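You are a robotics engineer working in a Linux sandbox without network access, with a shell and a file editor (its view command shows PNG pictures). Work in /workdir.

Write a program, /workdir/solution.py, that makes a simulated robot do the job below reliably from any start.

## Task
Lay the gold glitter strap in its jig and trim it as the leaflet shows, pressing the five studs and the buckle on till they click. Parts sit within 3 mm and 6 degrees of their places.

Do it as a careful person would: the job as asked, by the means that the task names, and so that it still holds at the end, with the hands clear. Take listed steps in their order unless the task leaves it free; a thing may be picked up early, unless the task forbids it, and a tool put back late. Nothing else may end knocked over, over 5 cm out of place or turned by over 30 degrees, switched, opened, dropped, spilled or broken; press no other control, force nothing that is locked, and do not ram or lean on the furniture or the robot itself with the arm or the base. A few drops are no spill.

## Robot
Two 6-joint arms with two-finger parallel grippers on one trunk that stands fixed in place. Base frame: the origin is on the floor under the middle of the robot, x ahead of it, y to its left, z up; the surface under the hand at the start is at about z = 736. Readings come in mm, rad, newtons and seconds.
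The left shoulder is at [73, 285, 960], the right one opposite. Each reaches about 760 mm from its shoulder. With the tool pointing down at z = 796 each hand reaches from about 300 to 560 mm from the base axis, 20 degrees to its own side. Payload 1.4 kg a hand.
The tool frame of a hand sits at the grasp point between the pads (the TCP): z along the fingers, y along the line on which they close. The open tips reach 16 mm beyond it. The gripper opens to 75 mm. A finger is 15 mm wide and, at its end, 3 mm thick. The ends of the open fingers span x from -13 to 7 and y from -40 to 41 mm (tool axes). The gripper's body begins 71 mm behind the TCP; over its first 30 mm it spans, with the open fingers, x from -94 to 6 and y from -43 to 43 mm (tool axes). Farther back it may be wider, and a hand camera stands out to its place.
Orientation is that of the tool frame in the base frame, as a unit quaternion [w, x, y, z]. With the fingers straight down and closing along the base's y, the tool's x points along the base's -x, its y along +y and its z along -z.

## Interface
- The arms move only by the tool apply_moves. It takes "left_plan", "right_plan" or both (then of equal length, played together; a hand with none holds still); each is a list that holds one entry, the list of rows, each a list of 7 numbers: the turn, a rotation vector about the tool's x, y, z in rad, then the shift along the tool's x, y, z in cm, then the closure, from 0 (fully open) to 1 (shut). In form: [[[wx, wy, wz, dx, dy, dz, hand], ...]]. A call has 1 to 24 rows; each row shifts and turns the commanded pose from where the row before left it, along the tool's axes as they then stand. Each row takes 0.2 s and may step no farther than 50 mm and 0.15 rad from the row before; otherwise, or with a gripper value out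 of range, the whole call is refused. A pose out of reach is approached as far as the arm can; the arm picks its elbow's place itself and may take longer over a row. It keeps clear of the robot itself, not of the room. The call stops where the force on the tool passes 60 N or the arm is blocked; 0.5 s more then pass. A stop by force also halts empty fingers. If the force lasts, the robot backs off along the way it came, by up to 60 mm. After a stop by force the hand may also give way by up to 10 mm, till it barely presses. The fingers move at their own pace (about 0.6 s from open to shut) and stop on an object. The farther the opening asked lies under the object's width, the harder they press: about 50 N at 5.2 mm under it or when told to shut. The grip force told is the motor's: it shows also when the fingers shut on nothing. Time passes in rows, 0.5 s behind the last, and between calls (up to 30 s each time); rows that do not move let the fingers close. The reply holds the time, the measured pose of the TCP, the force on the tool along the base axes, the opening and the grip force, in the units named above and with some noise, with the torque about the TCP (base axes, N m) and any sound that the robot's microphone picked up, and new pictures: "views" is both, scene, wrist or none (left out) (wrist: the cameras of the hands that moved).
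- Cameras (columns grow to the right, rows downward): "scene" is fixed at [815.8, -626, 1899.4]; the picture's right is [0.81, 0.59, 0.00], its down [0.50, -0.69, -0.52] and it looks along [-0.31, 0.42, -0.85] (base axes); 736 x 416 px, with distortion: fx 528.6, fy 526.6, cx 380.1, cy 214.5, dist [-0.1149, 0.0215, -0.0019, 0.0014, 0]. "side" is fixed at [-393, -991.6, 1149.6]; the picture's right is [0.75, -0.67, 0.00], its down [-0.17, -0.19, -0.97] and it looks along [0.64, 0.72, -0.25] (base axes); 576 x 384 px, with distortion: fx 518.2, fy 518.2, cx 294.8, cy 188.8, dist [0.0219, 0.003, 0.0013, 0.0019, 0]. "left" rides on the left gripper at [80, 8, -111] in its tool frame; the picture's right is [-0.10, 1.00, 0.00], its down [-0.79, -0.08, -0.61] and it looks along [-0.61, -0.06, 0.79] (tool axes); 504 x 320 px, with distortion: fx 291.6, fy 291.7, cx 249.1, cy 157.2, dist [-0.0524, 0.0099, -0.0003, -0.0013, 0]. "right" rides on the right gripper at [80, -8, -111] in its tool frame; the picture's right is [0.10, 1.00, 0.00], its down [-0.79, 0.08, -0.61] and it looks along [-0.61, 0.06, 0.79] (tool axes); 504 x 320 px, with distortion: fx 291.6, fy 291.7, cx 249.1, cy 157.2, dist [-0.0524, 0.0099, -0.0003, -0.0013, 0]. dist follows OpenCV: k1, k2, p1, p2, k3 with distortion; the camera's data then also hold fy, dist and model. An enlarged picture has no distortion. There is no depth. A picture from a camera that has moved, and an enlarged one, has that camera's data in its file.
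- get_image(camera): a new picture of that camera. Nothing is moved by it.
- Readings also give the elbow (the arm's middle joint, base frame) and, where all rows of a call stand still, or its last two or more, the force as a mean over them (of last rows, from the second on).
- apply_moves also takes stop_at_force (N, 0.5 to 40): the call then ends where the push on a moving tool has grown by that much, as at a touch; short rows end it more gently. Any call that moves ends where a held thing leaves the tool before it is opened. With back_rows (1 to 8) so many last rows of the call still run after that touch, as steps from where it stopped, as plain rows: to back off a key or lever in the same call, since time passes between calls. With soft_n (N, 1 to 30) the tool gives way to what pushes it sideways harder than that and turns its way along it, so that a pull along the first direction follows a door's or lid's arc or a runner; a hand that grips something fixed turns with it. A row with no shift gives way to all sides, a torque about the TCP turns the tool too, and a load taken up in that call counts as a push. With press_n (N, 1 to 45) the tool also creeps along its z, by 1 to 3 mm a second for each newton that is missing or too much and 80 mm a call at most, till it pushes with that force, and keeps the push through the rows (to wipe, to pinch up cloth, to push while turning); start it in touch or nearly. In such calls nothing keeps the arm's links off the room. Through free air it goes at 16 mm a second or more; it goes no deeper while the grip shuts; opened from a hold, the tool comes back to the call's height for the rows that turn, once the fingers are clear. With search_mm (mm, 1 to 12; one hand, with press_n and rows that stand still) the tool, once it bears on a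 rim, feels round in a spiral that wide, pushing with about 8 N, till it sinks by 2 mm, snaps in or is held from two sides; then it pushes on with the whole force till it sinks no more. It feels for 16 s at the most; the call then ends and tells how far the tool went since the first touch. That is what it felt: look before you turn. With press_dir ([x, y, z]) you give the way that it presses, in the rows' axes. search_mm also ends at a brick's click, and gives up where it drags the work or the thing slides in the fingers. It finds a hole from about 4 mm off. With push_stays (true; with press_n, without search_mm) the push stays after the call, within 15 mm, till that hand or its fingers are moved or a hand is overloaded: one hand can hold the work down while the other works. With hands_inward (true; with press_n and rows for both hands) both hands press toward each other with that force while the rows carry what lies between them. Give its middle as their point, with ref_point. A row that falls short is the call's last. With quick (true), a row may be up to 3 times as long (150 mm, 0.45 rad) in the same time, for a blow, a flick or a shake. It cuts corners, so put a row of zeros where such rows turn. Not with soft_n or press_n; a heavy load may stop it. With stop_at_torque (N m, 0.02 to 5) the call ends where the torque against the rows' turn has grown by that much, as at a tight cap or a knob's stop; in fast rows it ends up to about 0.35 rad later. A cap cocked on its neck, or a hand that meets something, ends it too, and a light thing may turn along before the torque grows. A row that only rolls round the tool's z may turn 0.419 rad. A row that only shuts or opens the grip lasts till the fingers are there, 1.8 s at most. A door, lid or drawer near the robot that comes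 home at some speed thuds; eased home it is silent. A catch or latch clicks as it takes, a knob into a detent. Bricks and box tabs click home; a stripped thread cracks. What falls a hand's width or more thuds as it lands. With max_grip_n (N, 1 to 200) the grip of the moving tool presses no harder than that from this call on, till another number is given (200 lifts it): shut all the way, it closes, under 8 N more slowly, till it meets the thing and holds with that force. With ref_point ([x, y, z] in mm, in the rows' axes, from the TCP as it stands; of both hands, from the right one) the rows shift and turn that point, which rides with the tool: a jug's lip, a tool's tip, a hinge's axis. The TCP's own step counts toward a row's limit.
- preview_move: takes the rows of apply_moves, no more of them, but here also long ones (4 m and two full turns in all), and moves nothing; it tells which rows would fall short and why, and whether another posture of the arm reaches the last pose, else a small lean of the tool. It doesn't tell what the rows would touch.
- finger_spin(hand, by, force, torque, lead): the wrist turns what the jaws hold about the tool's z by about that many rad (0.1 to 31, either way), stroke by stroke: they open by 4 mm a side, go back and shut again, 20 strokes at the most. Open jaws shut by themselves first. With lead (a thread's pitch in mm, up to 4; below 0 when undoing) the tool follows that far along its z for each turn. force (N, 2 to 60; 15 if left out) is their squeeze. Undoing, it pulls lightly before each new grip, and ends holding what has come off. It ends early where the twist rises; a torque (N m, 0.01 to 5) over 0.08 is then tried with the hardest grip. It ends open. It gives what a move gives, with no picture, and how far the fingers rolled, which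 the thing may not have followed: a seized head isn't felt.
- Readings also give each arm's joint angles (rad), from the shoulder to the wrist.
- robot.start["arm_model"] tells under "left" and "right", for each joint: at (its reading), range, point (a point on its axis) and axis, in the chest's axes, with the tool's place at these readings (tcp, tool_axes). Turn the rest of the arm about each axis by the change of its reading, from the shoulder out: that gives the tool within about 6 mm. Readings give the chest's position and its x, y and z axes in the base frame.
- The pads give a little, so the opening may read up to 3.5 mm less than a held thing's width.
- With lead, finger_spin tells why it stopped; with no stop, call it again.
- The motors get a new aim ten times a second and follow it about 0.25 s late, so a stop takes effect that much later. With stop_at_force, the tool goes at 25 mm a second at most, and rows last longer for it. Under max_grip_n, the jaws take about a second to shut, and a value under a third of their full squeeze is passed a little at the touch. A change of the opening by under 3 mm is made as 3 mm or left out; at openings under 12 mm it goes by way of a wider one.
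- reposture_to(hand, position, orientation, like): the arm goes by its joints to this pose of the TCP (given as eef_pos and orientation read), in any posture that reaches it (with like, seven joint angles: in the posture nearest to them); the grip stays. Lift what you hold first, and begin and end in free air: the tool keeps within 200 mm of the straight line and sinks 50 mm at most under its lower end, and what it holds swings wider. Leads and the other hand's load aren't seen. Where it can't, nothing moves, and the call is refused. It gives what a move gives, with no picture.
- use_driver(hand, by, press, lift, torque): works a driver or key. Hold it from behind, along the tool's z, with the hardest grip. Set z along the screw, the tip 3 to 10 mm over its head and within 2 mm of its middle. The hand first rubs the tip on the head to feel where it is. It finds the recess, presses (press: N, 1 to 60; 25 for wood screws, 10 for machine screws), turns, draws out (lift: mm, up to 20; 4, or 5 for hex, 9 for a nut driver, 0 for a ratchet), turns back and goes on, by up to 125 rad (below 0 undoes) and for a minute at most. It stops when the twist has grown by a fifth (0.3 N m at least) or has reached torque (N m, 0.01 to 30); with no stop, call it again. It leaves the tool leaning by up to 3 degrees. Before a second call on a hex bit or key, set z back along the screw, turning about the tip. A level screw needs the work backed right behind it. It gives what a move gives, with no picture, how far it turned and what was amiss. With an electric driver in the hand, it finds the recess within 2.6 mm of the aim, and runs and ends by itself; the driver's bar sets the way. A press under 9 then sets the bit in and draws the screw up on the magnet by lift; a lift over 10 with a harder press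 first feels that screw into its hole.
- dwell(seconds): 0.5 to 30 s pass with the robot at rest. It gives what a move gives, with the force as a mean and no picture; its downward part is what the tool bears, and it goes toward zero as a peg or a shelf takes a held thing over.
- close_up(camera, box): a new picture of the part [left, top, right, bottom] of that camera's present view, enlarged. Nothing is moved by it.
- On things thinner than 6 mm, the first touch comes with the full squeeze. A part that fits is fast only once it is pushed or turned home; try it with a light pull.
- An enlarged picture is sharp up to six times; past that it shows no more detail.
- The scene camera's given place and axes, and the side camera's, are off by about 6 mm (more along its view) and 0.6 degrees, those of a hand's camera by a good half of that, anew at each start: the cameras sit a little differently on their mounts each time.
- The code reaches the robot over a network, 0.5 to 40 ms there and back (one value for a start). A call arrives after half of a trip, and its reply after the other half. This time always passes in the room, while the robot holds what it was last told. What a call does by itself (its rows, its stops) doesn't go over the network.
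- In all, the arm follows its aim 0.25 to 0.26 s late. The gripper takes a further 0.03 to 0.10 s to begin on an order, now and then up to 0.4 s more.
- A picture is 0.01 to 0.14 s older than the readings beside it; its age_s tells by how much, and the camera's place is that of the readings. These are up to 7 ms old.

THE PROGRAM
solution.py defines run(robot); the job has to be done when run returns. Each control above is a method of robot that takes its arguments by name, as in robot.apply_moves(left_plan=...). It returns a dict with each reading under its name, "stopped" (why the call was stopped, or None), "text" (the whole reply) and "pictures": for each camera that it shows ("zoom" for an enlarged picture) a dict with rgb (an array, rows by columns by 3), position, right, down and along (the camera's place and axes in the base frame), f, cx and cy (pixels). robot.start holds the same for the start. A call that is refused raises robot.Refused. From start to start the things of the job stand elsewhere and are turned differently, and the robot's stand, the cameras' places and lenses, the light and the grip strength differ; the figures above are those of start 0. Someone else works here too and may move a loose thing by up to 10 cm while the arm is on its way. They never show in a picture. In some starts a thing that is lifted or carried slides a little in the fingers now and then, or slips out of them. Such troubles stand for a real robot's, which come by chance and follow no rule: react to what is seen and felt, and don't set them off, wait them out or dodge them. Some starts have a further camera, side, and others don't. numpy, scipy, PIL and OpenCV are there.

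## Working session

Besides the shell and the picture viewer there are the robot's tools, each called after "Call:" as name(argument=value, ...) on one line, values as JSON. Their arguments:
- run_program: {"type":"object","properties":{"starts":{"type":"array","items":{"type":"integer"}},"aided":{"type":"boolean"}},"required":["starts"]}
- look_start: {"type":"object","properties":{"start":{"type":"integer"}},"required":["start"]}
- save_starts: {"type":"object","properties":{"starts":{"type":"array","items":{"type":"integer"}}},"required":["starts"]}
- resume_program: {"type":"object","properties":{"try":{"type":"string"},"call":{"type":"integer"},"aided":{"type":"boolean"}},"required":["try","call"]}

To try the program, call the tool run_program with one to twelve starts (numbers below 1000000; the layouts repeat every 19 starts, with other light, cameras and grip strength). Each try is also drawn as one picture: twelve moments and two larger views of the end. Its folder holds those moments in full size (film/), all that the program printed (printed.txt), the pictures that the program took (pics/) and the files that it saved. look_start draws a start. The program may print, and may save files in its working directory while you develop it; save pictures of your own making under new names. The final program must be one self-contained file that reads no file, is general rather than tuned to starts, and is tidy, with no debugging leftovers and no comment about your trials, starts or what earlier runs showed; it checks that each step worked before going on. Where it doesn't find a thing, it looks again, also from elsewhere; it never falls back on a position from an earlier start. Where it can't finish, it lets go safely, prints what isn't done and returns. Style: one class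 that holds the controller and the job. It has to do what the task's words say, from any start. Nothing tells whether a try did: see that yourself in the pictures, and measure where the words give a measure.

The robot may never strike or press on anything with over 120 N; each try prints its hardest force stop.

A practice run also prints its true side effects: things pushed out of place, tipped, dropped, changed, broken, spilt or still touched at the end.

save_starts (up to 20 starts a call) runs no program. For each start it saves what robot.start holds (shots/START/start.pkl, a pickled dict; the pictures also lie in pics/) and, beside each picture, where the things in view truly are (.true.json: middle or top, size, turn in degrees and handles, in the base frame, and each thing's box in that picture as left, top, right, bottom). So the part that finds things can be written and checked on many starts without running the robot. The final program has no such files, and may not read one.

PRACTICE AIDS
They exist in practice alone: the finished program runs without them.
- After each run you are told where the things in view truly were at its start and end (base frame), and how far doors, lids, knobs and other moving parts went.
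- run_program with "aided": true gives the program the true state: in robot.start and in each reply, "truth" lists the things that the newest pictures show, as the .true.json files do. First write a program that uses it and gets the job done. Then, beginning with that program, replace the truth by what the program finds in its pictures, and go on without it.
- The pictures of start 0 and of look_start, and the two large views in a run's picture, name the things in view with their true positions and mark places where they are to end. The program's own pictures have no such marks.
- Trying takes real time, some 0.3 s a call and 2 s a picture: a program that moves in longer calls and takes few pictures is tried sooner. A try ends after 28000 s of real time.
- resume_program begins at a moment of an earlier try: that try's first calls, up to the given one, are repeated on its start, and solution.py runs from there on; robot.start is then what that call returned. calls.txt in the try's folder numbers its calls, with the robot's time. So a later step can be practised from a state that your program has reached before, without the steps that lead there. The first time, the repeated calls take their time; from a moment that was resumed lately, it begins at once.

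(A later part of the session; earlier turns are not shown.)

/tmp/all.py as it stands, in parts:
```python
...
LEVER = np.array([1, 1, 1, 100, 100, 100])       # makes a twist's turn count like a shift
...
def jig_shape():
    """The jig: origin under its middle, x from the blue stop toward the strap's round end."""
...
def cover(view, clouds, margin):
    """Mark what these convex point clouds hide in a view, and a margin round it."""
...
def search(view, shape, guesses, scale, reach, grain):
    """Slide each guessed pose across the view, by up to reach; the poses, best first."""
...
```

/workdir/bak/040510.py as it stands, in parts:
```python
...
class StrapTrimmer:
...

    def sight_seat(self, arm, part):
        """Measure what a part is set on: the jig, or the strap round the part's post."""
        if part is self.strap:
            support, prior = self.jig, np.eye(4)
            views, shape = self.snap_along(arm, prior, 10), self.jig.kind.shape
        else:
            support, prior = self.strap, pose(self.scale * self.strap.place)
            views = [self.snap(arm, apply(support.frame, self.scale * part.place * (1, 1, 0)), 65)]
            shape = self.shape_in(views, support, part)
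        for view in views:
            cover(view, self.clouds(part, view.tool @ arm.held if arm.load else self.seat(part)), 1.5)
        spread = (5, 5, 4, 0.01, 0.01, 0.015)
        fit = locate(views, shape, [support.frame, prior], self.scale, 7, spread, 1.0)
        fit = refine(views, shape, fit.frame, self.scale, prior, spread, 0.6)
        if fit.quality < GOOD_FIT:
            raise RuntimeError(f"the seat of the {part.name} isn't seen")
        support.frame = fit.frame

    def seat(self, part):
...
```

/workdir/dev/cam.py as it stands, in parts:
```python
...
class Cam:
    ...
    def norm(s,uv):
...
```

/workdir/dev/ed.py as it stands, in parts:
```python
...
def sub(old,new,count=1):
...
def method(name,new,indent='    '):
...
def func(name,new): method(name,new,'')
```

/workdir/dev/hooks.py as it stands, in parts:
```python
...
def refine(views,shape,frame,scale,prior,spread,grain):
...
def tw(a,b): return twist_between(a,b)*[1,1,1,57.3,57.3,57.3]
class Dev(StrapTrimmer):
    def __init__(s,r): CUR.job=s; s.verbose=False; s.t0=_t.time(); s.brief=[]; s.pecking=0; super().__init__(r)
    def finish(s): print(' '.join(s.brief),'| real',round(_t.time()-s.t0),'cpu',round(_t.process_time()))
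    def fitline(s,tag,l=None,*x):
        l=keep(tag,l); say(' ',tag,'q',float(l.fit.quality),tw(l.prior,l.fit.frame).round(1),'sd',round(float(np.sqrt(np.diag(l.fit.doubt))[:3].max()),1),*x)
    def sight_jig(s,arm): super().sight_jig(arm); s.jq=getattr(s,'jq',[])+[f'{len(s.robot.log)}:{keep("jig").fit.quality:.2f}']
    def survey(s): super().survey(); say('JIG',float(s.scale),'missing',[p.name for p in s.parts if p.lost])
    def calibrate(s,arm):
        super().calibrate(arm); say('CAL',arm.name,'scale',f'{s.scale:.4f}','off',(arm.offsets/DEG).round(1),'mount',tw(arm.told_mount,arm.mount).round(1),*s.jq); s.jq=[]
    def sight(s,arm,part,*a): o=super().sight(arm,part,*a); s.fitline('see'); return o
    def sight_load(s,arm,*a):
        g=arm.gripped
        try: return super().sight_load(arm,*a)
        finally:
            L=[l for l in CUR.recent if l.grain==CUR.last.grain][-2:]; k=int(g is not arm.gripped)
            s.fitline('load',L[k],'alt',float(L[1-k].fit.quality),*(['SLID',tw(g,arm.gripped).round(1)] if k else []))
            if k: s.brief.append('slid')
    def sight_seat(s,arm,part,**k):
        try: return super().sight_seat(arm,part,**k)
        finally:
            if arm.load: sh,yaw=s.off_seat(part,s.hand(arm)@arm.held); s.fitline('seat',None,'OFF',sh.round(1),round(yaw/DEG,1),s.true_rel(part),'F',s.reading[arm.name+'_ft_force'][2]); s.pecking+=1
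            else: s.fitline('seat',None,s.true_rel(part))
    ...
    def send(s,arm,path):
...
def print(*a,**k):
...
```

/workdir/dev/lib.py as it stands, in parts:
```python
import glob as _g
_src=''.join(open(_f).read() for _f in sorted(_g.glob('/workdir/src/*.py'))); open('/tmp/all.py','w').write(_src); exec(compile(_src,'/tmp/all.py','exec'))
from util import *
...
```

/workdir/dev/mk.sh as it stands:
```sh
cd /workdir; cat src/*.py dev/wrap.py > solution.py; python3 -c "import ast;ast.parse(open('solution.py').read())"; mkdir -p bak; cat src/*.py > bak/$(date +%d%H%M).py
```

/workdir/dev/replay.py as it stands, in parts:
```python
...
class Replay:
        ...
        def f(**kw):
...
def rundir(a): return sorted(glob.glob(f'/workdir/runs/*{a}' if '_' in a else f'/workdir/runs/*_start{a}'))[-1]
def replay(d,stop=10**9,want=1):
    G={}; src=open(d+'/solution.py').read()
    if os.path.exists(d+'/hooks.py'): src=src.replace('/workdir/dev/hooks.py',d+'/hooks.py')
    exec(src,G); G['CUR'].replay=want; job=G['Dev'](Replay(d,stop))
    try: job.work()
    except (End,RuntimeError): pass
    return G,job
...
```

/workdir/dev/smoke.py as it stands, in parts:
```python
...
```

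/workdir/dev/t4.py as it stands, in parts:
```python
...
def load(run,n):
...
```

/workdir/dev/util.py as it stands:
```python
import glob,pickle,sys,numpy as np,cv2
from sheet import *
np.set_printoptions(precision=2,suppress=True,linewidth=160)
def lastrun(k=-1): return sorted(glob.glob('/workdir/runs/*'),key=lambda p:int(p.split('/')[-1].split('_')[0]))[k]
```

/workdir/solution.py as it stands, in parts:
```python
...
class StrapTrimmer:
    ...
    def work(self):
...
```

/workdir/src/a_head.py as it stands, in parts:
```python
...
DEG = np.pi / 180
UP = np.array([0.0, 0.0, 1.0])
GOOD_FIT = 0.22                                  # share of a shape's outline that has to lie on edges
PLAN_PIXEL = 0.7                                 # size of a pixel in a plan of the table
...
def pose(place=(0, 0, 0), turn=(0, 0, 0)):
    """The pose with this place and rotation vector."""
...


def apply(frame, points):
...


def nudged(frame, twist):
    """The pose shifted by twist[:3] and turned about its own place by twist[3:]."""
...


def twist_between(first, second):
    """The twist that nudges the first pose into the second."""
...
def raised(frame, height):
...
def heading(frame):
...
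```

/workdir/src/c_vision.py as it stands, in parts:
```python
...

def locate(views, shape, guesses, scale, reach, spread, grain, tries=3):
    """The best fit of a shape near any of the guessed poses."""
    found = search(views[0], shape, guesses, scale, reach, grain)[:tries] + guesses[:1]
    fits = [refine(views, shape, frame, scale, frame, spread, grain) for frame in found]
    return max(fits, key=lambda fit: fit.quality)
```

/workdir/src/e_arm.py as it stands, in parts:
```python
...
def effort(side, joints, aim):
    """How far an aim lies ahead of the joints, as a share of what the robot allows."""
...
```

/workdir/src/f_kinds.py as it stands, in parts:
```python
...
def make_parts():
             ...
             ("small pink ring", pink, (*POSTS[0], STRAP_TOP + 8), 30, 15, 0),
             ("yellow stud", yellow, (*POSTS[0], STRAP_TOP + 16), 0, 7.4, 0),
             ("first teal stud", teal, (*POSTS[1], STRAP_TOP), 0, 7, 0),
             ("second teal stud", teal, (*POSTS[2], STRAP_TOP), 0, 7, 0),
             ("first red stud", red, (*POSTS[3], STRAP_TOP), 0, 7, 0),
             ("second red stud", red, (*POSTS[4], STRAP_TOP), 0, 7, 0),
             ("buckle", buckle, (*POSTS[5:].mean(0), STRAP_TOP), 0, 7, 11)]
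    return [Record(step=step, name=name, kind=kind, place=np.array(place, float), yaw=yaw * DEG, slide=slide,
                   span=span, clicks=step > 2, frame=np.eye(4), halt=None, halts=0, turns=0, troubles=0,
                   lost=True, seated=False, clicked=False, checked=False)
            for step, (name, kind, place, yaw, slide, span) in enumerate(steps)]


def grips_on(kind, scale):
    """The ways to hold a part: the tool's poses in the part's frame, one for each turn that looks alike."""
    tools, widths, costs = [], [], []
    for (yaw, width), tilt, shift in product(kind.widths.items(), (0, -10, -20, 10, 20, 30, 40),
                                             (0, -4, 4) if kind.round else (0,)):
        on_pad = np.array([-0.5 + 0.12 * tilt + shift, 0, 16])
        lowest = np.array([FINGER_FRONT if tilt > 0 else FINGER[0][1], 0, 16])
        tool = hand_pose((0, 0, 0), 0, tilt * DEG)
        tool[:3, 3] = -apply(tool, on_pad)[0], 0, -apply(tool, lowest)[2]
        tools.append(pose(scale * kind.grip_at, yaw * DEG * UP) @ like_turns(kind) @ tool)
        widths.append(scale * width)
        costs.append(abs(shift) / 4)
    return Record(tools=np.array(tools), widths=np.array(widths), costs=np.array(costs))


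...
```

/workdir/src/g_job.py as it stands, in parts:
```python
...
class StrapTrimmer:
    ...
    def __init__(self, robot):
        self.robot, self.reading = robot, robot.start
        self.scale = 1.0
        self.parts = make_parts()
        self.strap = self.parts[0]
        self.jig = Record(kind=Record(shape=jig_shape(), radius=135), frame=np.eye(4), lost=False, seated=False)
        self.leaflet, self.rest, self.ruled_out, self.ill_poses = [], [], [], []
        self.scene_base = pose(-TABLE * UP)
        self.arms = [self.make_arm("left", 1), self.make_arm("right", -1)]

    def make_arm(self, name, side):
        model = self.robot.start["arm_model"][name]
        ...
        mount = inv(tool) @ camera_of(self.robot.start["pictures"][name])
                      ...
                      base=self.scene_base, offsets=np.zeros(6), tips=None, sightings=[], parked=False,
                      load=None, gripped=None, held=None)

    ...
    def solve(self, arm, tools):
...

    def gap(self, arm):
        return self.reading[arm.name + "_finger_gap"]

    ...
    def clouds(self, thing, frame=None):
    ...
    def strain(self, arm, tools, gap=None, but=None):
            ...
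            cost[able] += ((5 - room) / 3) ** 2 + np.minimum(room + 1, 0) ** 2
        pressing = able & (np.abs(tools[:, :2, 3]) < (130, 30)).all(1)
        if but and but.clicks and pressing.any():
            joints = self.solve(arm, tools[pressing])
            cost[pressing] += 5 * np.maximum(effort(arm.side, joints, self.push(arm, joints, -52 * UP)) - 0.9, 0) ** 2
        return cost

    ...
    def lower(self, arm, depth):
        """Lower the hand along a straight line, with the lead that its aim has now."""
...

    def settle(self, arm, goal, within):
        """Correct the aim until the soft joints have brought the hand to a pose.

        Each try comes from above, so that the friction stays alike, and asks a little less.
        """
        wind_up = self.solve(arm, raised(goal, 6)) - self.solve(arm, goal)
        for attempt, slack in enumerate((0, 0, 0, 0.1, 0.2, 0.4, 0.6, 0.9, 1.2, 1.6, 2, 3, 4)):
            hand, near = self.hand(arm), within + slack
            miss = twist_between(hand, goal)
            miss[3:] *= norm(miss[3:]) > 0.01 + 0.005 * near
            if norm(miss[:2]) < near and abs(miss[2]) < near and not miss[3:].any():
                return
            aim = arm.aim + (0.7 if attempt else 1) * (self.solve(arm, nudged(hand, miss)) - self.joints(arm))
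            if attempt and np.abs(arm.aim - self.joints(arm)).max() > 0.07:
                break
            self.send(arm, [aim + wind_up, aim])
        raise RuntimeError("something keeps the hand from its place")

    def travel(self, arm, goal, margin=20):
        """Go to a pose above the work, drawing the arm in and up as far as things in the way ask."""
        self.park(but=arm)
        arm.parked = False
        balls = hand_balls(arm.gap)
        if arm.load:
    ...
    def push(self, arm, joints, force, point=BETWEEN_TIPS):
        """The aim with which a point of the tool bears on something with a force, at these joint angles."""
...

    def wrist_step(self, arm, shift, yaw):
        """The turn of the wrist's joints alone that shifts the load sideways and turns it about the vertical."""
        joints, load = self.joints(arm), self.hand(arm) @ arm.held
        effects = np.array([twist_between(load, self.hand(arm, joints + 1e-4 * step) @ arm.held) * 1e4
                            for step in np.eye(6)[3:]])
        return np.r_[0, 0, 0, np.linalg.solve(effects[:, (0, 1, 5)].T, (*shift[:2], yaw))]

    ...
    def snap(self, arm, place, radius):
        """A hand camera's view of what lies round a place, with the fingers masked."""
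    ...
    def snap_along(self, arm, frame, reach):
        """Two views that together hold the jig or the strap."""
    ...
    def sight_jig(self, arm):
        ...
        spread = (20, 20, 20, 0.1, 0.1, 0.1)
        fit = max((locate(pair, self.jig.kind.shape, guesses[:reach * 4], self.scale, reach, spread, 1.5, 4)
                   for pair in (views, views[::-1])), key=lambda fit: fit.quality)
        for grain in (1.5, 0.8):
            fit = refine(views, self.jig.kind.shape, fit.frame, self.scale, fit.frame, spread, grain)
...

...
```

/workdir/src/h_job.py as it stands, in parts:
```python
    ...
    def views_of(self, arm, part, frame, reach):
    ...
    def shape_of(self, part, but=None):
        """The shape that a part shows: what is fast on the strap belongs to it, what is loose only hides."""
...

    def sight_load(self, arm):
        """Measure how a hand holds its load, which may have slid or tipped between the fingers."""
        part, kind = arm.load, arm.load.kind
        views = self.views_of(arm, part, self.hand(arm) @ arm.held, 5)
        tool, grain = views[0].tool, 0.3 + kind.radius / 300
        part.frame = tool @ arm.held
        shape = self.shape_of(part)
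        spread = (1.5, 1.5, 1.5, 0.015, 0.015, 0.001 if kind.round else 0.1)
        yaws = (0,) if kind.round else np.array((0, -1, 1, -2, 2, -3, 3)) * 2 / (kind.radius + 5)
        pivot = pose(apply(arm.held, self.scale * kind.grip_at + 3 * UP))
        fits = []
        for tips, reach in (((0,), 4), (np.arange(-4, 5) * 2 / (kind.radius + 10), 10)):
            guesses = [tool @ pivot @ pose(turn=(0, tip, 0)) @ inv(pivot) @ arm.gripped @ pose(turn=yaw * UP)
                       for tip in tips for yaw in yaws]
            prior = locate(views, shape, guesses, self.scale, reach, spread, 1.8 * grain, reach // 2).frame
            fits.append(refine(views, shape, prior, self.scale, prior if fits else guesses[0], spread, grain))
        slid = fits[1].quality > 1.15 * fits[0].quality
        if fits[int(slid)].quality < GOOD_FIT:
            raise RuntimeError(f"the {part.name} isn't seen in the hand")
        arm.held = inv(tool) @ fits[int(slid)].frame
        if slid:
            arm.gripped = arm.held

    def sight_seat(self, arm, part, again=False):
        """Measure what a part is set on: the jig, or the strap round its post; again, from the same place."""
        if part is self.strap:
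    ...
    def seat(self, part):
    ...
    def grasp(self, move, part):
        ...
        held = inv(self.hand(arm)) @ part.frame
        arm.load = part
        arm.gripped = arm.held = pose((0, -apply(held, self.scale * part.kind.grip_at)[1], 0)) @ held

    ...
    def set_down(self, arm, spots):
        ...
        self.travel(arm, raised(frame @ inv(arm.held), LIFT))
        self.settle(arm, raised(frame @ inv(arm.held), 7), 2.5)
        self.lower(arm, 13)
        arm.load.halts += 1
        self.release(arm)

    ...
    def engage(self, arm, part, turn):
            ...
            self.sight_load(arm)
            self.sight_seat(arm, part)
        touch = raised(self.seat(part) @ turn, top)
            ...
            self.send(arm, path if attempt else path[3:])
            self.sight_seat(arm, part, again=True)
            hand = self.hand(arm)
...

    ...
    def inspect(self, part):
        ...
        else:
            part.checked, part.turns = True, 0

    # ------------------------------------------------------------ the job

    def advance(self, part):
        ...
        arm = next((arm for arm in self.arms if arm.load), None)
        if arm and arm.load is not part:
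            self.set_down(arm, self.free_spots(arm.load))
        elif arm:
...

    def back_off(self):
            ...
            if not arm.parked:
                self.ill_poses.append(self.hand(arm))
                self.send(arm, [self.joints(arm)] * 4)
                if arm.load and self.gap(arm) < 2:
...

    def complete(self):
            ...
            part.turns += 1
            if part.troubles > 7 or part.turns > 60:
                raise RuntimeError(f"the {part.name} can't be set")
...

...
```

```bash
cd /workdir && ls runs | tail -30 && head -90 runs/028_start4/trace.txt
```

```text
023_start4
023_start8
024_start8
025_start0
025_start1
025_start2
025_start3
025_start5
025_start6
025_start7
025_start8
026_start11
027_start12
027_start14
027_start15
027_start16
027_start17
027_start4
027_start5
027_start9
028_start12
028_start14
028_start15
028_start16
028_start17
028_start4
028_start5
028_start9
029_start14
029_start6
21 JIG 1.03 missing []
59 CAL right scale 1.0365 off [-0.5 0.2 1. 0.3 0.6 -2. ] mount [-3.9 0.4 1.7 -0. -0.3 0.1] 28:0.57 32:0.63 36:0.59 41:0.65 46:0.52 50:0.67 54:0.59 59:0.54
97 CAL left scale 1.0365 off [ 0.2 -0.3 1.1 0.8 1.4 1.4] mount [ 3. -3.2 -2.2 -0. -0.3 -0.1] 69:0.65 74:0.67 79:0.59 82:0.52 86:0.59 89:0.61 93:0.69 97:0.56
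97 PLAN strap left 0.00 tilt 0 at [-319. -74. 3.] halt None t 192.60
101 see q 0.66 [ 0.5 -4.7 -1.8 0.4 2.1 -0.3] sd 0.40
105 see q 0.69 [ 1.3 0.5 -0. -0.1 0.1 -0.2] sd 0.40
109 see q 0.67 [ 0. -0.6 -0.1 -0.1 0.1 0. ] sd 0.30
111 settle 2 [ 0.4 -0.9 -1.2 0.4 -0.2 -0.1]
112 gap 3.90 59.10
115 load q 0.18 [-0.7 -0.2 -0.4 0. -0.1 0.6] sd 1.00 alt 0.16
115 Trouble with the strap: the strap isn't seen in the hand
115 BACKOFF
120 load q 0.18 [-0.6 -0.2 -0.3 -0. -0. 0.6] sd 1.10 alt 0.16
120 Trouble with the strap: the strap isn't seen in the hand
120 BACKOFF
124 load q 0.19 [-0.6 -0.2 -0.3 0. -0. 0.6] sd 1.00 alt 0.17
124 Trouble with the strap: the strap isn't seen in the hand
124 BACKOFF
128 load q 0.19 [-0.6 -0.1 -0.4 0. -0. 0.6] sd 1.00 alt 0.15
128 Trouble with the strap: the strap isn't seen in the hand
128 BACKOFF
132 load q 0.19 [-0.6 -0.1 -0.3 0. -0. 0.6] sd 1.00 alt 0.14
132 Trouble with the strap: the strap isn't seen in the hand
132 BACKOFF
136 load q 0.18 [-0.5 -0.2 -0.2 -0. -0. 0.6] sd 1.10 alt 0.15
136 Trouble with the strap: the strap isn't seen in the hand
136 BACKOFF
140 load q 0.19 [-0.5 -0.2 -0.1 -0. -0. 0.6] sd 1.10 alt 0.17
140 Trouble with the strap: the strap isn't seen in the hand
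140 BACKOFF
144 load q 0.18 [-0.6 -0.1 -0.4 0. -0. 0.6] sd 1.00 alt 0.17
144 Trouble with the strap: the strap isn't seen in the hand
144 Stopped: the strap can't be set. Not done: strap, large white ring, small pink ring, yellow stud, first teal stud, second teal stud, first red stud, second red stud, buckle
144 BACKOFF
154 BACKOFF
163 BACKOFF
173 BACKOFF
```

```bash
cd /workdir && python3 dev/replay.py 028_start4 109 115 && tail -5 runs/028_start4/printed.txt | cut -c1-600
```

```text
Trouble with the strap: the strap isn't seen in the hand
Trouble with the strap: the strap isn't seen in the hand
Trouble with the strap: the strap isn't seen in the hand
Trouble with the strap: the strap isn't seen in the hand
Stopped: the strap can't be set. Not done: strap, large white ring, small pink ring, yellow stud, first teal stud, second teal stud, first red stud, second red stud, buckle
[0l BACK BACK BACK BACK BACK BACK BACK BACK BACK BACK BACK | real 199 cpu 27
```

View /workdir/dev/a.png

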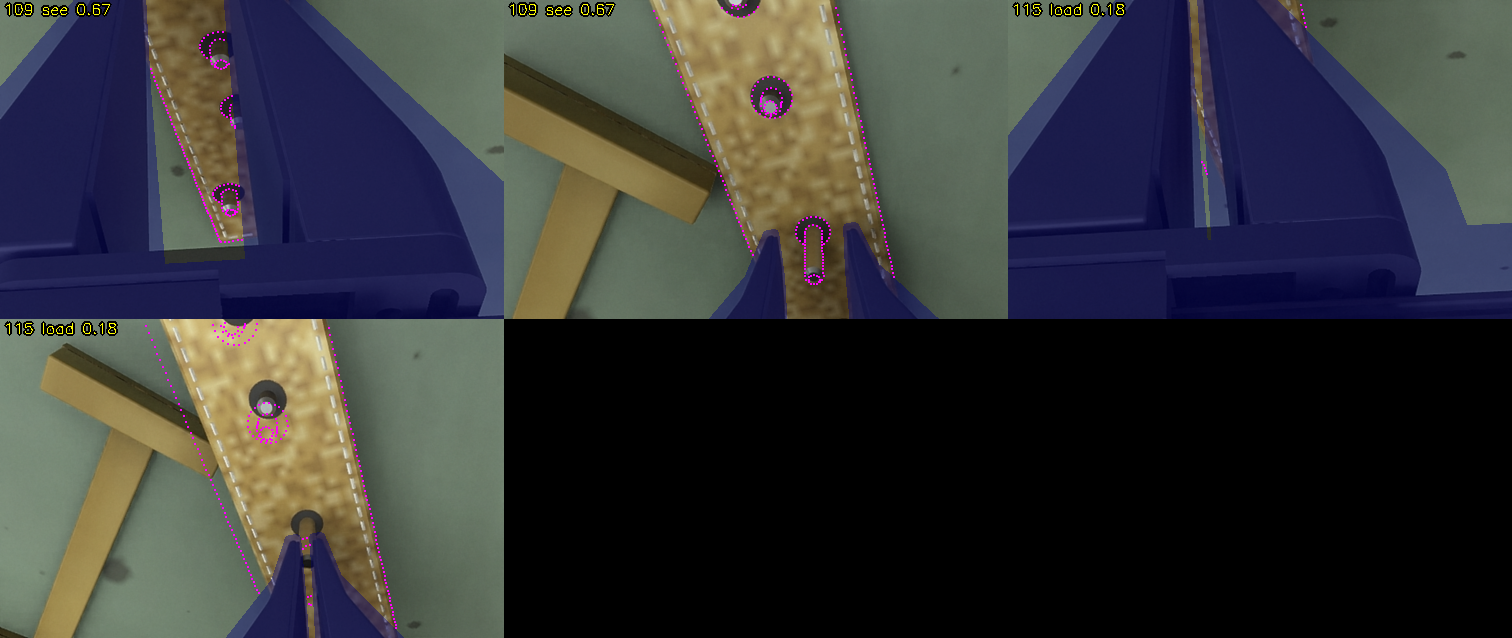

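```bash
cd /workdir && cat > dev/t27.py <<'EOF'
import re,glob,numpy as np
for d in sorted(glob.glob('runs/025_*')+glob.glob('runs/028_*')):
    L=open(d+'/trace.txt').read().split('\n'); out=[]; k=0; ins=[]
    for i,l in enumerate(L):
        if 'ENGAGE' in l: k=2; out.append('|')
        m=re.search(r'seat q (\S+) \[\s*([^\]]*)\] sd (\S+)',l)
        if m and k: k-=1; out.append(m[2].split()[2])
        elif m and 'INSPECT' in L[i-1] and 'strap' not in L[i-1]: ins.append(float(m[2].split()[2]))
    print(d[5:],' '.join(out),'  insp',np.round(np.mean(ins),1) if ins else '',np.round(np.std(ins),1) if ins else '')
EOF
python3 dev/t27.py
```

```text
025_start0 | 1.1 1.4 | 2.3 2.2 | 1.9 2. | 2. 2.1 | 2.5 2.8 | 1. 1. | 2.6 2.7 | 1.5 2.1 | 1.4 1.6   insp 2.5 0.4
025_start1 | 0.5 0.7 | 2.9 2.8 | 2.3 2.6 | 2.6 2.6 | 1.3 1.2 | 2.8 2.9 | 2.8 3. | 3.1 2.9 | 1.8 1.9   insp 2.9 0.2
025_start2 | 1.7 1.4 | 2.5 2.4 | 1.3 2. | 2.3 2.5 | 2.1 1.9 | 3. 3.1 | 2.3 2.3 | 3.5 3.5 | 0.3 0.8   insp 2.4 0.4
025_start3 | 0.2 0.1 | 1.6 1.9 | 0.6 0.7 | 1.1 1.3 | 0.9 1.7 | -1.1 -1.8 | 1.8 1.6 | 0.5 0.7 | 1.7 1.5   insp 1.7 0.3
025_start5 | -0.1 0.2 | 1.7 2. | 0.2 1.4 | 1.6 1.7 | 2.1 2. | 1. 1.1 | 2.4 2.3   insp 2.8 0.2
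025_start6 | 0.6 0.9 | 1.6 1.6 | 1.8 1.9 | 1.5 1.6 | 2.1 2.1 | 1. 1.2 | 2.4 2.6 | 0.7 1.1 | 2.7 3.   insp 2.2 0.5
025_start7 | -0.2 -0.3 | 2.5 2.2 | 2.1 2. | 2. 1.9 | 0.9 1.2 | 1.3 1.5 | 0.8 0.8 | 0.9 0.6 | 1.8 1.8   insp 2.3 0.4
025_start8 | 0.6 0.3 | 2.1 2.2 | 1.6 1.6 | 3. 2.9 | 1.6 1.5 | 1.4 1.1 | 1.1 1. | 0.3 0.6 | 1.8 1.6   insp 1.6 0.6
028_start12 | -0.9 0.3 | 1.7 2. | 0.7 0.8 | 1.5 1.3 | -0.4 -0.5 | 0.8 0.8 | 1.6 1.6 | 1.3 1. | 1. 0.5   insp 1.3 0.3
028_start14 | -0.2 0.4 | 2.3 2.2 | 1.8 1.7 | 1.7 2.5 | 0.5 0.7 | 0.3 0.1 | 0.6 0.7 | 1. 1.2 | 0.6 0.7   insp 2.4 0.4
028_start15 | -0. -0.1 | 0. 2. | 2.6 3.1 | 1.2 1.2 | 1.5 1.5 | 1.2 -0.6 | 1.4 1.4 | -2.1 -5. | 1.2 1.7 | 1. 0.9   insp 1.6 0.7
028_start16 | 4.1 -1.7 | 1.6 1.6 | 1.4 1.2 | 1.7 1.1 | 0.9 0.8 | 0.2 0.2 | 1.7 1.7 | 1.1 1. | 1.3 1.1   insp 1.5 0.3
028_start17 | 0.6 1.1 | 2. 2.3 | 2.2 1.8 | 2. 1.8 | 1.9 2.3 | 2.1 2.1 | 2.2 3. | -0. -0.1 | 1.9 1.8   insp 2.3 0.4
028_start4    insp  
028_start5 | -0.2 0.3 | -0. -0.3 | 2.1 1.8 | 0. 0.6 | 1.8 1.9 | 2.8 2.6 | 1.4 1.2 | 2.7 2.8 | 1.9 1.6 | 0.7 0.8   insp 2.5 0.3
028_start9 | -0.4 -0.3 | 2.2 1.7 | 0.9 0.8 | 1.2 1.1 | 1.9 1.9 | 1.5 1.2 | 1.1 1.4 | 1.4 1.2 | 0.8 0.7   insp 0.7 0.4
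```

```bash
cd /workdir && grep -n -A9 ENGAGE runs/028_start16/trace.txt | head -14; grep -n -A12 ENGAGE runs/028_start15/trace.txt | awk '/-2.1 /{f=1} f{print; n++} n>9{exit}'; grep -h "seat q" runs/025_*/trace.txt runs/028_*/trace.txt | grep OFF | sed 's/.* sd \([0-9.]*\) .*/\1/' | sort | uniq -c
```

```text
18:150 ENGAGE q [ 0.36 0.97 1. 1.24 -0.01 -1.32] yaw 39
19-155 load q 0.70 [ 0.2 -0.5 0.2 -0.5 0.1 0.8] sd 0.20 alt 0.72
20-157 seat q 0.29 [-3.5 0. 4.1 -0. 0. -0.8] sd 1.40 OFF [ 3.7 0.3 11.1] 0.80 F 0.40
21-161 load q 0.64 [ 0.3 -0.3 0.2 0.4 0.1 0.8] sd 0.20 alt 0.64
22-163 seat q 0.68 [ 0.2 -2.1 -1.7 0.2 -0.2 0.1] sd 1.10 OFF [-2.6 1.8 14.4] -0.20 F 0.40
23-164 settle 1 [ 0.3 -0.1 0.6 -0.1 -0. -0.2]
24-167 seat q 0.70 [ 0.6 0.1 0.2 0.2 0. -0. ] sd 0.40 OFF [-1.6 0. 2.3] 0.30 F 4.80
25-170 load q 0.64 [ 0.2 -0.4 0.2 -0.5 0.3 0.7] sd 0.20 alt 0.65
26-172 seat q 0.70 [ 0.6 -2. -1.3 0.3 -0.1 0.1] sd 0.50 OFF [-1.6 0. 2. ] 0.20 F 6.10
27-175 INSPECT strap
--
38:197 ENGAGE q [ 0.52 0.99 0.97 1.22 -0.01 0.98] yaw -180
39-200 load q 0.50 [-0.6 0.2 0.6 0.1 -0.1 -0.3] sd 0.30 alt 0.50
40-201 seat q 0.70 [-1. 0.3 1.6 0. 0. 0.3] sd 0.60 OFF [-1.6 1. 33.7] -0.30 true [-1. 0.6 34.6] 1 F 0.20
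64-221 seat q 0.61 [-1. -1.8 0.9 0.1 -0.1 0. ] sd 1.00 OFF [-0.6 -1.1 2. ] 1.00 true [ 0.1 -0.4 1.4] 1 F 1.60
65-224 INSPECT strap
66-228 seat q 0.55 [ 2. 0.4 1.4 -0.1 0. -0.2] sd 0.10
67-230 see q 0.48 [-0.4 -1.4 1.6 0.8 0. 0. ] sd 0.10
68-230 -> 0 True [-0.4 -1.4 1.6] 0.00
--
81:256 ENGAGE q [-0.43 0.65 1.5 1.05 -0.03 1.7 ] yaw 130
82-259 load q 0.58 [-0.5 0.5 -1.1 -0.4 -0.1 -0. ] sd 0.60 alt 0.60
83-260 seat q 0.64 [-0.6 -1.8 1.2 -0. 0. 0.1] sd 0.20 OFF [ 2.9 1.5 17.6] 0.00 true [ 3.1 2.4 18.2] 1 F 0.60
84-262 load q 0.56 [ 0.1 -0.5 1.1 -0.2 0.1 -0. ] sd 0.50 alt 0.58
      6 0.10
     48 0.20
     37 0.30
     74 0.40
    113 0.50
     56 0.60
     59 0.70
     44 0.80
     38 0.90
     19 1.00
     29 1.10
     15 1.20
      9 1.30
      9 1.40
      2 1.50
      1 1.60
      1 1.70
      1 1.80
      1 1.90
      1 2.00
      1 2.70
      1 4.70
```

```bash
cd /workdir && cat dev/exp.py; grep -h "settle" runs/025_*/trace.txt runs/028_*/trace.txt | awk '{print $3}' | sort -n | uniq -c; grep -h Trouble runs/025_*/trace.txt runs/028_*/trace.txt | cut -d' ' -f2- | sort | uniq -c
```

```text
def settle2(s,arm,goal,within,mode):
    wind_up = s.solve(arm, raised(goal, 6)) - s.solve(arm, goal)
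    for attempt, slack in enumerate((0, 0, 0, 0.1, 0.2, 0.4, 0.6, 0.9, 1.2, 1.6, 2, 3, 4)):
        hand, near, joints = s.hand(arm), within + slack, s.joints(arm)
        miss = twist_between(hand, goal); full=miss.copy()
        miss[3:] *= norm(miss[3:]) > 0.01 + 0.005 * near
        if norm(miss[:2]) < near and abs(miss[2]) < near and not miss[3:].any(): break
        if mode==0: d=s.solve(arm, nudged(hand, miss)) - joints
        elif mode==1: d=s.solve(arm, goal) - joints
        else:
            w=np.array([1,1,1,100,100,100]); J=np.array([twist_between(hand,s.hand(arm,joints+st))*w for st in 1e-4*np.eye(6)])*1e4
            d=np.linalg.solve(J@J.T+(25,60)[mode-2]**2*np.eye(6),J@(full*w))
        aim = arm.aim + (0.7 if attempt else 1) * d
        s.send(arm, [aim + wind_up, aim])
    return attempt,norm(full[:3]),norm(full[3:])/DEG
def experiment(s):
    for arm in s.arms: s.send(arm,[joints_at(arm.side, park_pose(arm.side))])
    arm=s.arms[1]; arm.base=np.eye(4); rng=np.random.default_rng(int(s.robot.start['left_eef_pos'][0]*10)); R=[]
    while len(R)<14:
        T=hand_pose((rng.uniform(300,580),rng.uniform(-700,-450),800),rng.uniform(-2.3,1.3),rng.uniform(-.3,.5))
        q=s.solve(arm,T)
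        if np.isinf(s.stretch(arm,T)+s.stretch(arm,raised(T,45))) or (len(R)<5)!=(q[2]<.75): continue
        r=[]
        for mode in range(4):
            s.send(arm,[s.solve(arm,raised(T,45))+(.1,-.15,.1,0,0,0),s.solve(arm,raised(T,45))]); o=[]
            for h,w in ((45,5),(18,2),(4,1.5),(0,1.2)):
                G=pose((*rng.normal(0,1.2,2),h))@T
                if mode>1 and h in(18,4): s.send(arm,[arm.aim+s.solve(arm,G)-s.joints(arm)]); x=settle2(s,arm,G,w,mode); o.append((x[0]+1,*x[1:]))
                else: o.append(settle2(s,arm,G,w,mode))
            o=np.array(o); r.append([o[:,0].sum(),*o[-1,1:]])
        R.append(r)
    R=np.array(R); print(R[:,:,0].T); print(R[:5].mean(0).T); print(R[5:].mean(0).T)
     46 0
    153 1
     53 2
     36 3
     30 4
     17 5
     12 6
      5 7
      8 8
      2 9
      3 10
      1 Trouble with the second red stud: the arm can't follow its path
      1 Trouble with the second red stud: the second red stud doesn't go into its seat
      1 Trouble with the second red stud: the second red stud isn't under the fingers
      1 Trouble with the strap: something keeps the hand from its place
      1 Trouble with the strap: the strap doesn't go into its seat
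      8 Trouble with the strap: the strap isn't seen in the hand
      1 Trouble with the yellow stud: something keeps the hand from its place
      2 Trouble with the yellow stud: the arm can't follow its path
      1 Trouble with the yellow stud: the yellow stud isn't under the fingers
```

```bash
cd /workdir/dev && cat > e7.py <<'EOF'
from ed import *
func('locate','''
def locate(views, shape, guesses, scale, reach, spread, grain, tries=3):
    """The best fit of a shape near any of the guessed poses."""
    found = [frame for view in views for frame in search(view, shape, guesses, scale, reach, grain)[:tries]]
    fits = [refine(views, shape, frame, scale, frame, spread, grain) for frame in found + guesses[:1]]
    return max(fits, key=lambda fit: fit.quality)
''')
sub('''        fit = max((locate(pair, self.jig.kind.shape, guesses[:reach * 4], self.scale, reach, spread, 1.5, 4)
                   for pair in (views, views[::-1])), key=lambda fit: fit.quality)
''','''        fit = locate(views, self.jig.kind.shape, guesses[:reach * 4], self.scale, reach, spread, 1.5, 4)
''')
method('sight_load','''
    def sight_load(self, arm):
        """Measure how a hand holds its load, which may have slid or tipped between the fingers."""
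        part, kind, shape = arm.load, arm.load.kind, self.shape_of(arm.load)
        views = self.views_of(arm, part, self.hand(arm) @ arm.held, 5)
        tool, grain = views[0].tool, 0.3 + kind.radius / 300
        part.frame, gripped = tool @ arm.held, tool @ arm.gripped
        yaws = (0,) if kind.round else np.array((0, -1, 1, -2, 2, -3, 3)) * 2 / (kind.radius + 5)
        tips = np.array((0, -1, 1, -2, 2, -3, 3, -4, 4)) * 2 / (kind.radius + 10)
        pivot = tool @ pose(apply(arm.held, self.scale * kind.grip_at + 3 * UP))
        still = [gripped @ pose(turn=yaw * UP) for yaw in yaws]
        moved = [raised(pivot @ pose(turn=(0, tip, 0)) @ inv(pivot) @ guess, -drop)
                 for drop, tip, guess in product(np.arange(0, 0.6 * kind.height, 4), tips, still)]
        fits = []
        for guesses, reach, spread in ((still, 4, (1.5, 1.5, 1.5, 0.015, 0.015)), (moved, 10, (2, 2, 8, 0.15, 0.15))):
            spread = (*spread, 0.001 if kind.round else 0.1)
            frame = locate(views, shape, guesses, self.scale, reach, spread, 1.8 * grain, reach // 2).frame
            fits.append(refine(views, shape, frame, self.scale, gripped, spread, grain))
        slid = fits[1].quality > 1.2 * fits[0].quality
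        if fits[int(slid)].quality < GOOD_FIT:
            raise RuntimeError(f"the {part.name} isn't seen in the hand")
        arm.held = inv(tool) @ fits[int(slid)].frame
        if slid:
            arm.gripped = arm.held
''')
method('sight_seat','''
    def sight_seat(self, arm, part):
        """Measure what a part is set on: the jig, or the strap round its post."""
        if part is self.strap:
            support, shape = self.jig, self.jig.kind.shape
            views = self.snap_along(arm, support.known, 10)
        else:
            support, shape = self.strap, self.shape_of(self.strap, part)
            views = [self.snap(arm, apply(support.frame, self.scale * part.place * (1, 1, 0)), 65)]
        for view in views:
            cover(view, self.clouds(part, view.tool @ arm.held if arm.load else self.seat(part)), 1.5)
        spread = (4, 4, 0.8, 0.01, 0.01, 0.015)
        fit = locate(views, shape, [support.frame, support.known], self.scale, 7, spread, 1.0)
        fit = refine(views, shape, fit.frame, self.scale, support.known, spread, 0.6)
        if fit.quality < GOOD_FIT:
            raise RuntimeError(f"the seat of the {part.name} isn't seen")
        support.frame = fit.frame
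''')
sub('self.sight_seat(arm, part, again=True)','self.sight_seat(arm, part)')
sub('''        self.jig = Record(kind=Record(shape=jig_shape(), radius=135), frame=np.eye(4), lost=False, seated=False)
''','''        self.jig = Record(kind=Record(shape=jig_shape()), frame=np.eye(4), known=np.eye(4), lost=False, seated=False)
''')
sub('''            part.checked, part.turns = True, 0
''','''            part.checked, part.turns = True, 0
            part.known = pose(part.frame[:3, 3], heading(part.frame) * UP)
''')
sub('''span=span, clicks=step > 2, frame=np.eye(4), halt=None, halts=0, turns=0, troubles=0,''','''span=span, clicks=step > 2, frame=np.eye(4), known=None, halt=None, halts=0, turns=0, troubles=0,''')
sub('''        costs.append(abs(shift) / 4)
''','''        costs.append(abs(shift) / 4 + 1.5 * (kind.symmetry == 1) * np.cos(yaw * DEG) ** 2)
''')
sub('''        pressing = able & (np.abs(tools[:, :2, 3]) < (130, 30)).all(1)
        if but and but.clicks and pressing.any():
            joints = self.solve(arm, tools[pressing])
            cost[pressing] += 5 * np.maximum(effort(arm.side, joints, self.push(arm, joints, -52 * UP)) - 0.9, 0) ** 2
''','''        at_jig = able & (np.abs(tools[:, :2, 3]) < (130, 30)).all(1)
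        cost[at_jig] += 0.3 * tools[at_jig, 0, 0] ** 2  # looking along the jig, the camera sees less of it
        if but and but.clicks and at_jig.any():
            joints = self.solve(arm, tools[at_jig])
            cost[at_jig] += 5 * np.maximum(effort(arm.side, joints, self.push(arm, joints, -52 * UP)) - 0.9, 0) ** 2
''')
method('settle','''
    def settle(self, arm, goal, within):
        """Correct the aim until the soft joints have brought the hand to a pose.

        Each try comes from above, so that the friction stays alike, and asks a little less.
        """
        wind_up = self.solve(arm, raised(goal, 6)) - self.solve(arm, goal)
        for attempt, slack in enumerate((0, 0, 0, 0.1, 0.2, 0.4, 0.6, 0.9, 1.2, 1.6, 2, 3, 4)):
            hand, near = self.hand(arm), within + slack
            miss = twist_between(hand, goal)
            miss[3:] *= norm(miss[3:]) > 0.01 + 0.005 * near
            if norm(miss[:2]) < near and abs(miss[2]) < near and not miss[3:].any():
                return
            if attempt and np.abs(arm.aim - self.joints(arm)).max() > 0.07:
                break
            change = self.solve(arm, nudged(hand, miss)) - self.joints(arm)
            if attempt > 1:  # damped, as a nearly straight arm overshoots
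                effects = self.effects(arm, np.eye(4)) * LEVER
                change = np.linalg.solve(effects @ effects.T + 40 ** 2 * np.eye(6), effects @ (miss * LEVER))
            aim = arm.aim + (0.7 if attempt else 1) * change
            self.send(arm, [aim + wind_up, aim])
        raise RuntimeError("something keeps the hand from its place")
''')
method('wrist_step','''
    def wrist_step(self, arm, shift, yaw):
        """The turn of the wrist's joints alone that shifts the load sideways and turns it about the vertical."""
        return np.r_[0, 0, 0, np.linalg.solve(self.effects(arm, arm.held)[3:, (0, 1, 5)].T, (*shift[:2], yaw))]
''')
sub('''    def gap(self, arm):
''','''    def effects(self, arm, frame):
        """How a frame that rides on the tool shifts and turns with each joint."""
        turned = self.hand(arm, self.joints(arm) + 1e-4 * np.eye(6)) @ frame
        return np.array([twist_between(self.hand(arm) @ frame, moved) for moved in turned]) * 1e4

    def gap(self, arm):
''')
sub('''GOOD_FIT = 0.22 ''','''LEVER = np.array([1, 1, 1, 100, 100, 100])       # makes a twist's turn count like a shift
GOOD_FIT = 0.22 ''')
sub('''        self.settle(arm, raised(frame @ inv(arm.held), 7), 2.5)
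        self.lower(arm, 13)
''','''        self.settle(arm, raised(frame @ inv(arm.held), 18), 2.5)
        self.lower(arm, 24)
''')
sub('''        arm.load = part
        arm.gripped''','''        arm.load, arm.troubles = part, 0
        arm.gripped''')
sub('load=None, gripped=None, held=None)','load=None, gripped=None, held=None, troubles=0)')
sub('''        if arm and arm.load is not part:
''','''        if arm and (arm.load is not part or arm.troubles > 1):
''')
sub('''                self.ill_poses.append(self.hand(arm))
''','''                arm.troubles += 1
                self.ill_poses.append(self.hand(arm))
''')
sub('part.troubles > 7','part.troubles > 11')
EOF
python3 e7.py && grep -n "kind.radius\|jig.kind" ../src/*.py | grep -i jig; sed -i 's/def sight_seat(s,arm,part,\*\*k)/def sight_seat(s,arm,part)/; s/super().sight_seat(arm,part,\*\*k)/super().sight_seat(arm,part)/' hooks.py; cd ..; sh dev/mk.sh; cd dev; time python3 smoke.py 028_start4 116; tail -3 ../dev/trace.txt 2>/dev/null
```

```text
../src/g_job.py:384:        fit = locate(views, self.jig.kind.shape, guesses[:reach * 4], self.scale, reach, spread, 1.5, 4)
../src/g_job.py:386:            fit = refine(views, self.jig.kind.shape, fit.frame, self.scale, fit.frame, spread, grain)
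../src/h_job.py:63:            support, shape = self.jig, self.jig.kind.shape
Trouble with the strap: something keeps the hand from its place
diverged at 100
diverged at 101
101 [0l BACK BACK
real	0m23.886s
user	0m34.030s
sys	0m0.260s
```

```bash
cd /workdir/dev && cat > t28.py <<'EOF'
# compare new sight_load against recorded runs
from replay import *
import copy,time
N={}; exec(''.join(open(f).read() for f in sorted(glob.glob('/workdir/src/*.py'))),N)
d=rundir(sys.argv[1]); G={}; exec(open(d+'/solution.py').read().replace('/workdir/dev/hooks.py',d+'/hooks.py'),G); G['CUR'].replay=[-1]
G['print']=lambda *a,**k:None
Q=[]; _r=N['refine']
def ref(*a): f=_r(*a); Q.append((a[-1],f.quality)); return f
N['refine']=ref
D=[]
class J(G['Dev']):
    def views_of(s,*a): s.V=super().views_of(*a); return s.V
    def sight_load(s,arm):
        a2=copy.copy(arm); a2.load=arm.load; g=arm.gripped
        try: super().sight_load(arm)
        finally:
            n=object.__new__(N['StrapTrimmer']); vars(n).update(vars(s)); n.views_of=lambda *a:s.V; f=arm.load.frame; Q.clear(); t=time.time()
            try: n.sight_load(a2)
            except RuntimeError as e: print(e)
            arm.load.frame=f; q=[b for a,b in Q if a==Q[-1][0]]
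            w=G['tw'](s.V[0].tool@arm.held,s.V[0].tool@a2.held); D.append([q[1]/q[0],time.time()-t])
            if g is not arm.gripped or g is not a2.gripped or np.abs(w).max()>.7: print(len(s.robot.log),arm.load.name,'old slid',g is not arm.gripped,'new',g is not a2.gripped,np.round(q,2),w.round(1))
job=J(Replay(d))
try: job.work()
except End: pass
print(d,np.max(D,0).round(2),np.mean(D,0).round(2))
EOF
nproc; export OMP_NUM_THREADS=1 OPENBLAS_NUM_THREADS=1; for r in 028_start4 028_start5 028_start15 025_start0; do python3 t28.py $r > /tmp/o_$r 2>&1 & done; wait; cat /tmp/o_0*
```

```text
2
/workdir/runs/025_start0 [1.02 2.7 ] [1.   0.63]
/workdir/runs/028_start15 [1.04 2.79] [1.   0.53]
115 strap old slid False new True [0.23 0.7 ] [  0.5  -1.2 -14.7   1.2  -0.4   0.7]
120 strap old slid False new True [0.22 0.7 ] [  0.5  -1.2 -14.7   1.2  -0.3   0.7]
124 strap old slid False new True [0.24 0.69] [  0.5  -1.2 -14.7   1.1  -0.3   0.7]
128 strap old slid False new True [0.25 0.69] [  0.5  -1.2 -14.7   1.2  -0.3   0.7]
132 strap old slid False new True [0.23 0.69] [  0.6  -1.2 -14.7   1.2  -0.4   0.7]
136 strap old slid False new True [0.24 0.69] [  0.6  -1.3 -14.7   1.1  -0.4   0.7]
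140 strap old slid False new True [0.22 0.7 ] [  0.6  -1.3 -14.7   1.1  -0.4   0.7]
144 strap old slid False new True [0.25 0.71] [  0.6  -1.3 -14.7   1.1  -0.5   0.7]
/workdir/runs/028_start4 [3.14 1.45] [2.96 1.36]
125 strap old slid True new False [0.46 0.49] [ 0.9  0.4 -1.2  0.9 -2.6 -0.3]
/workdir/runs/028_start5 [1.07 1.85] [1.01 0.6 ]
```

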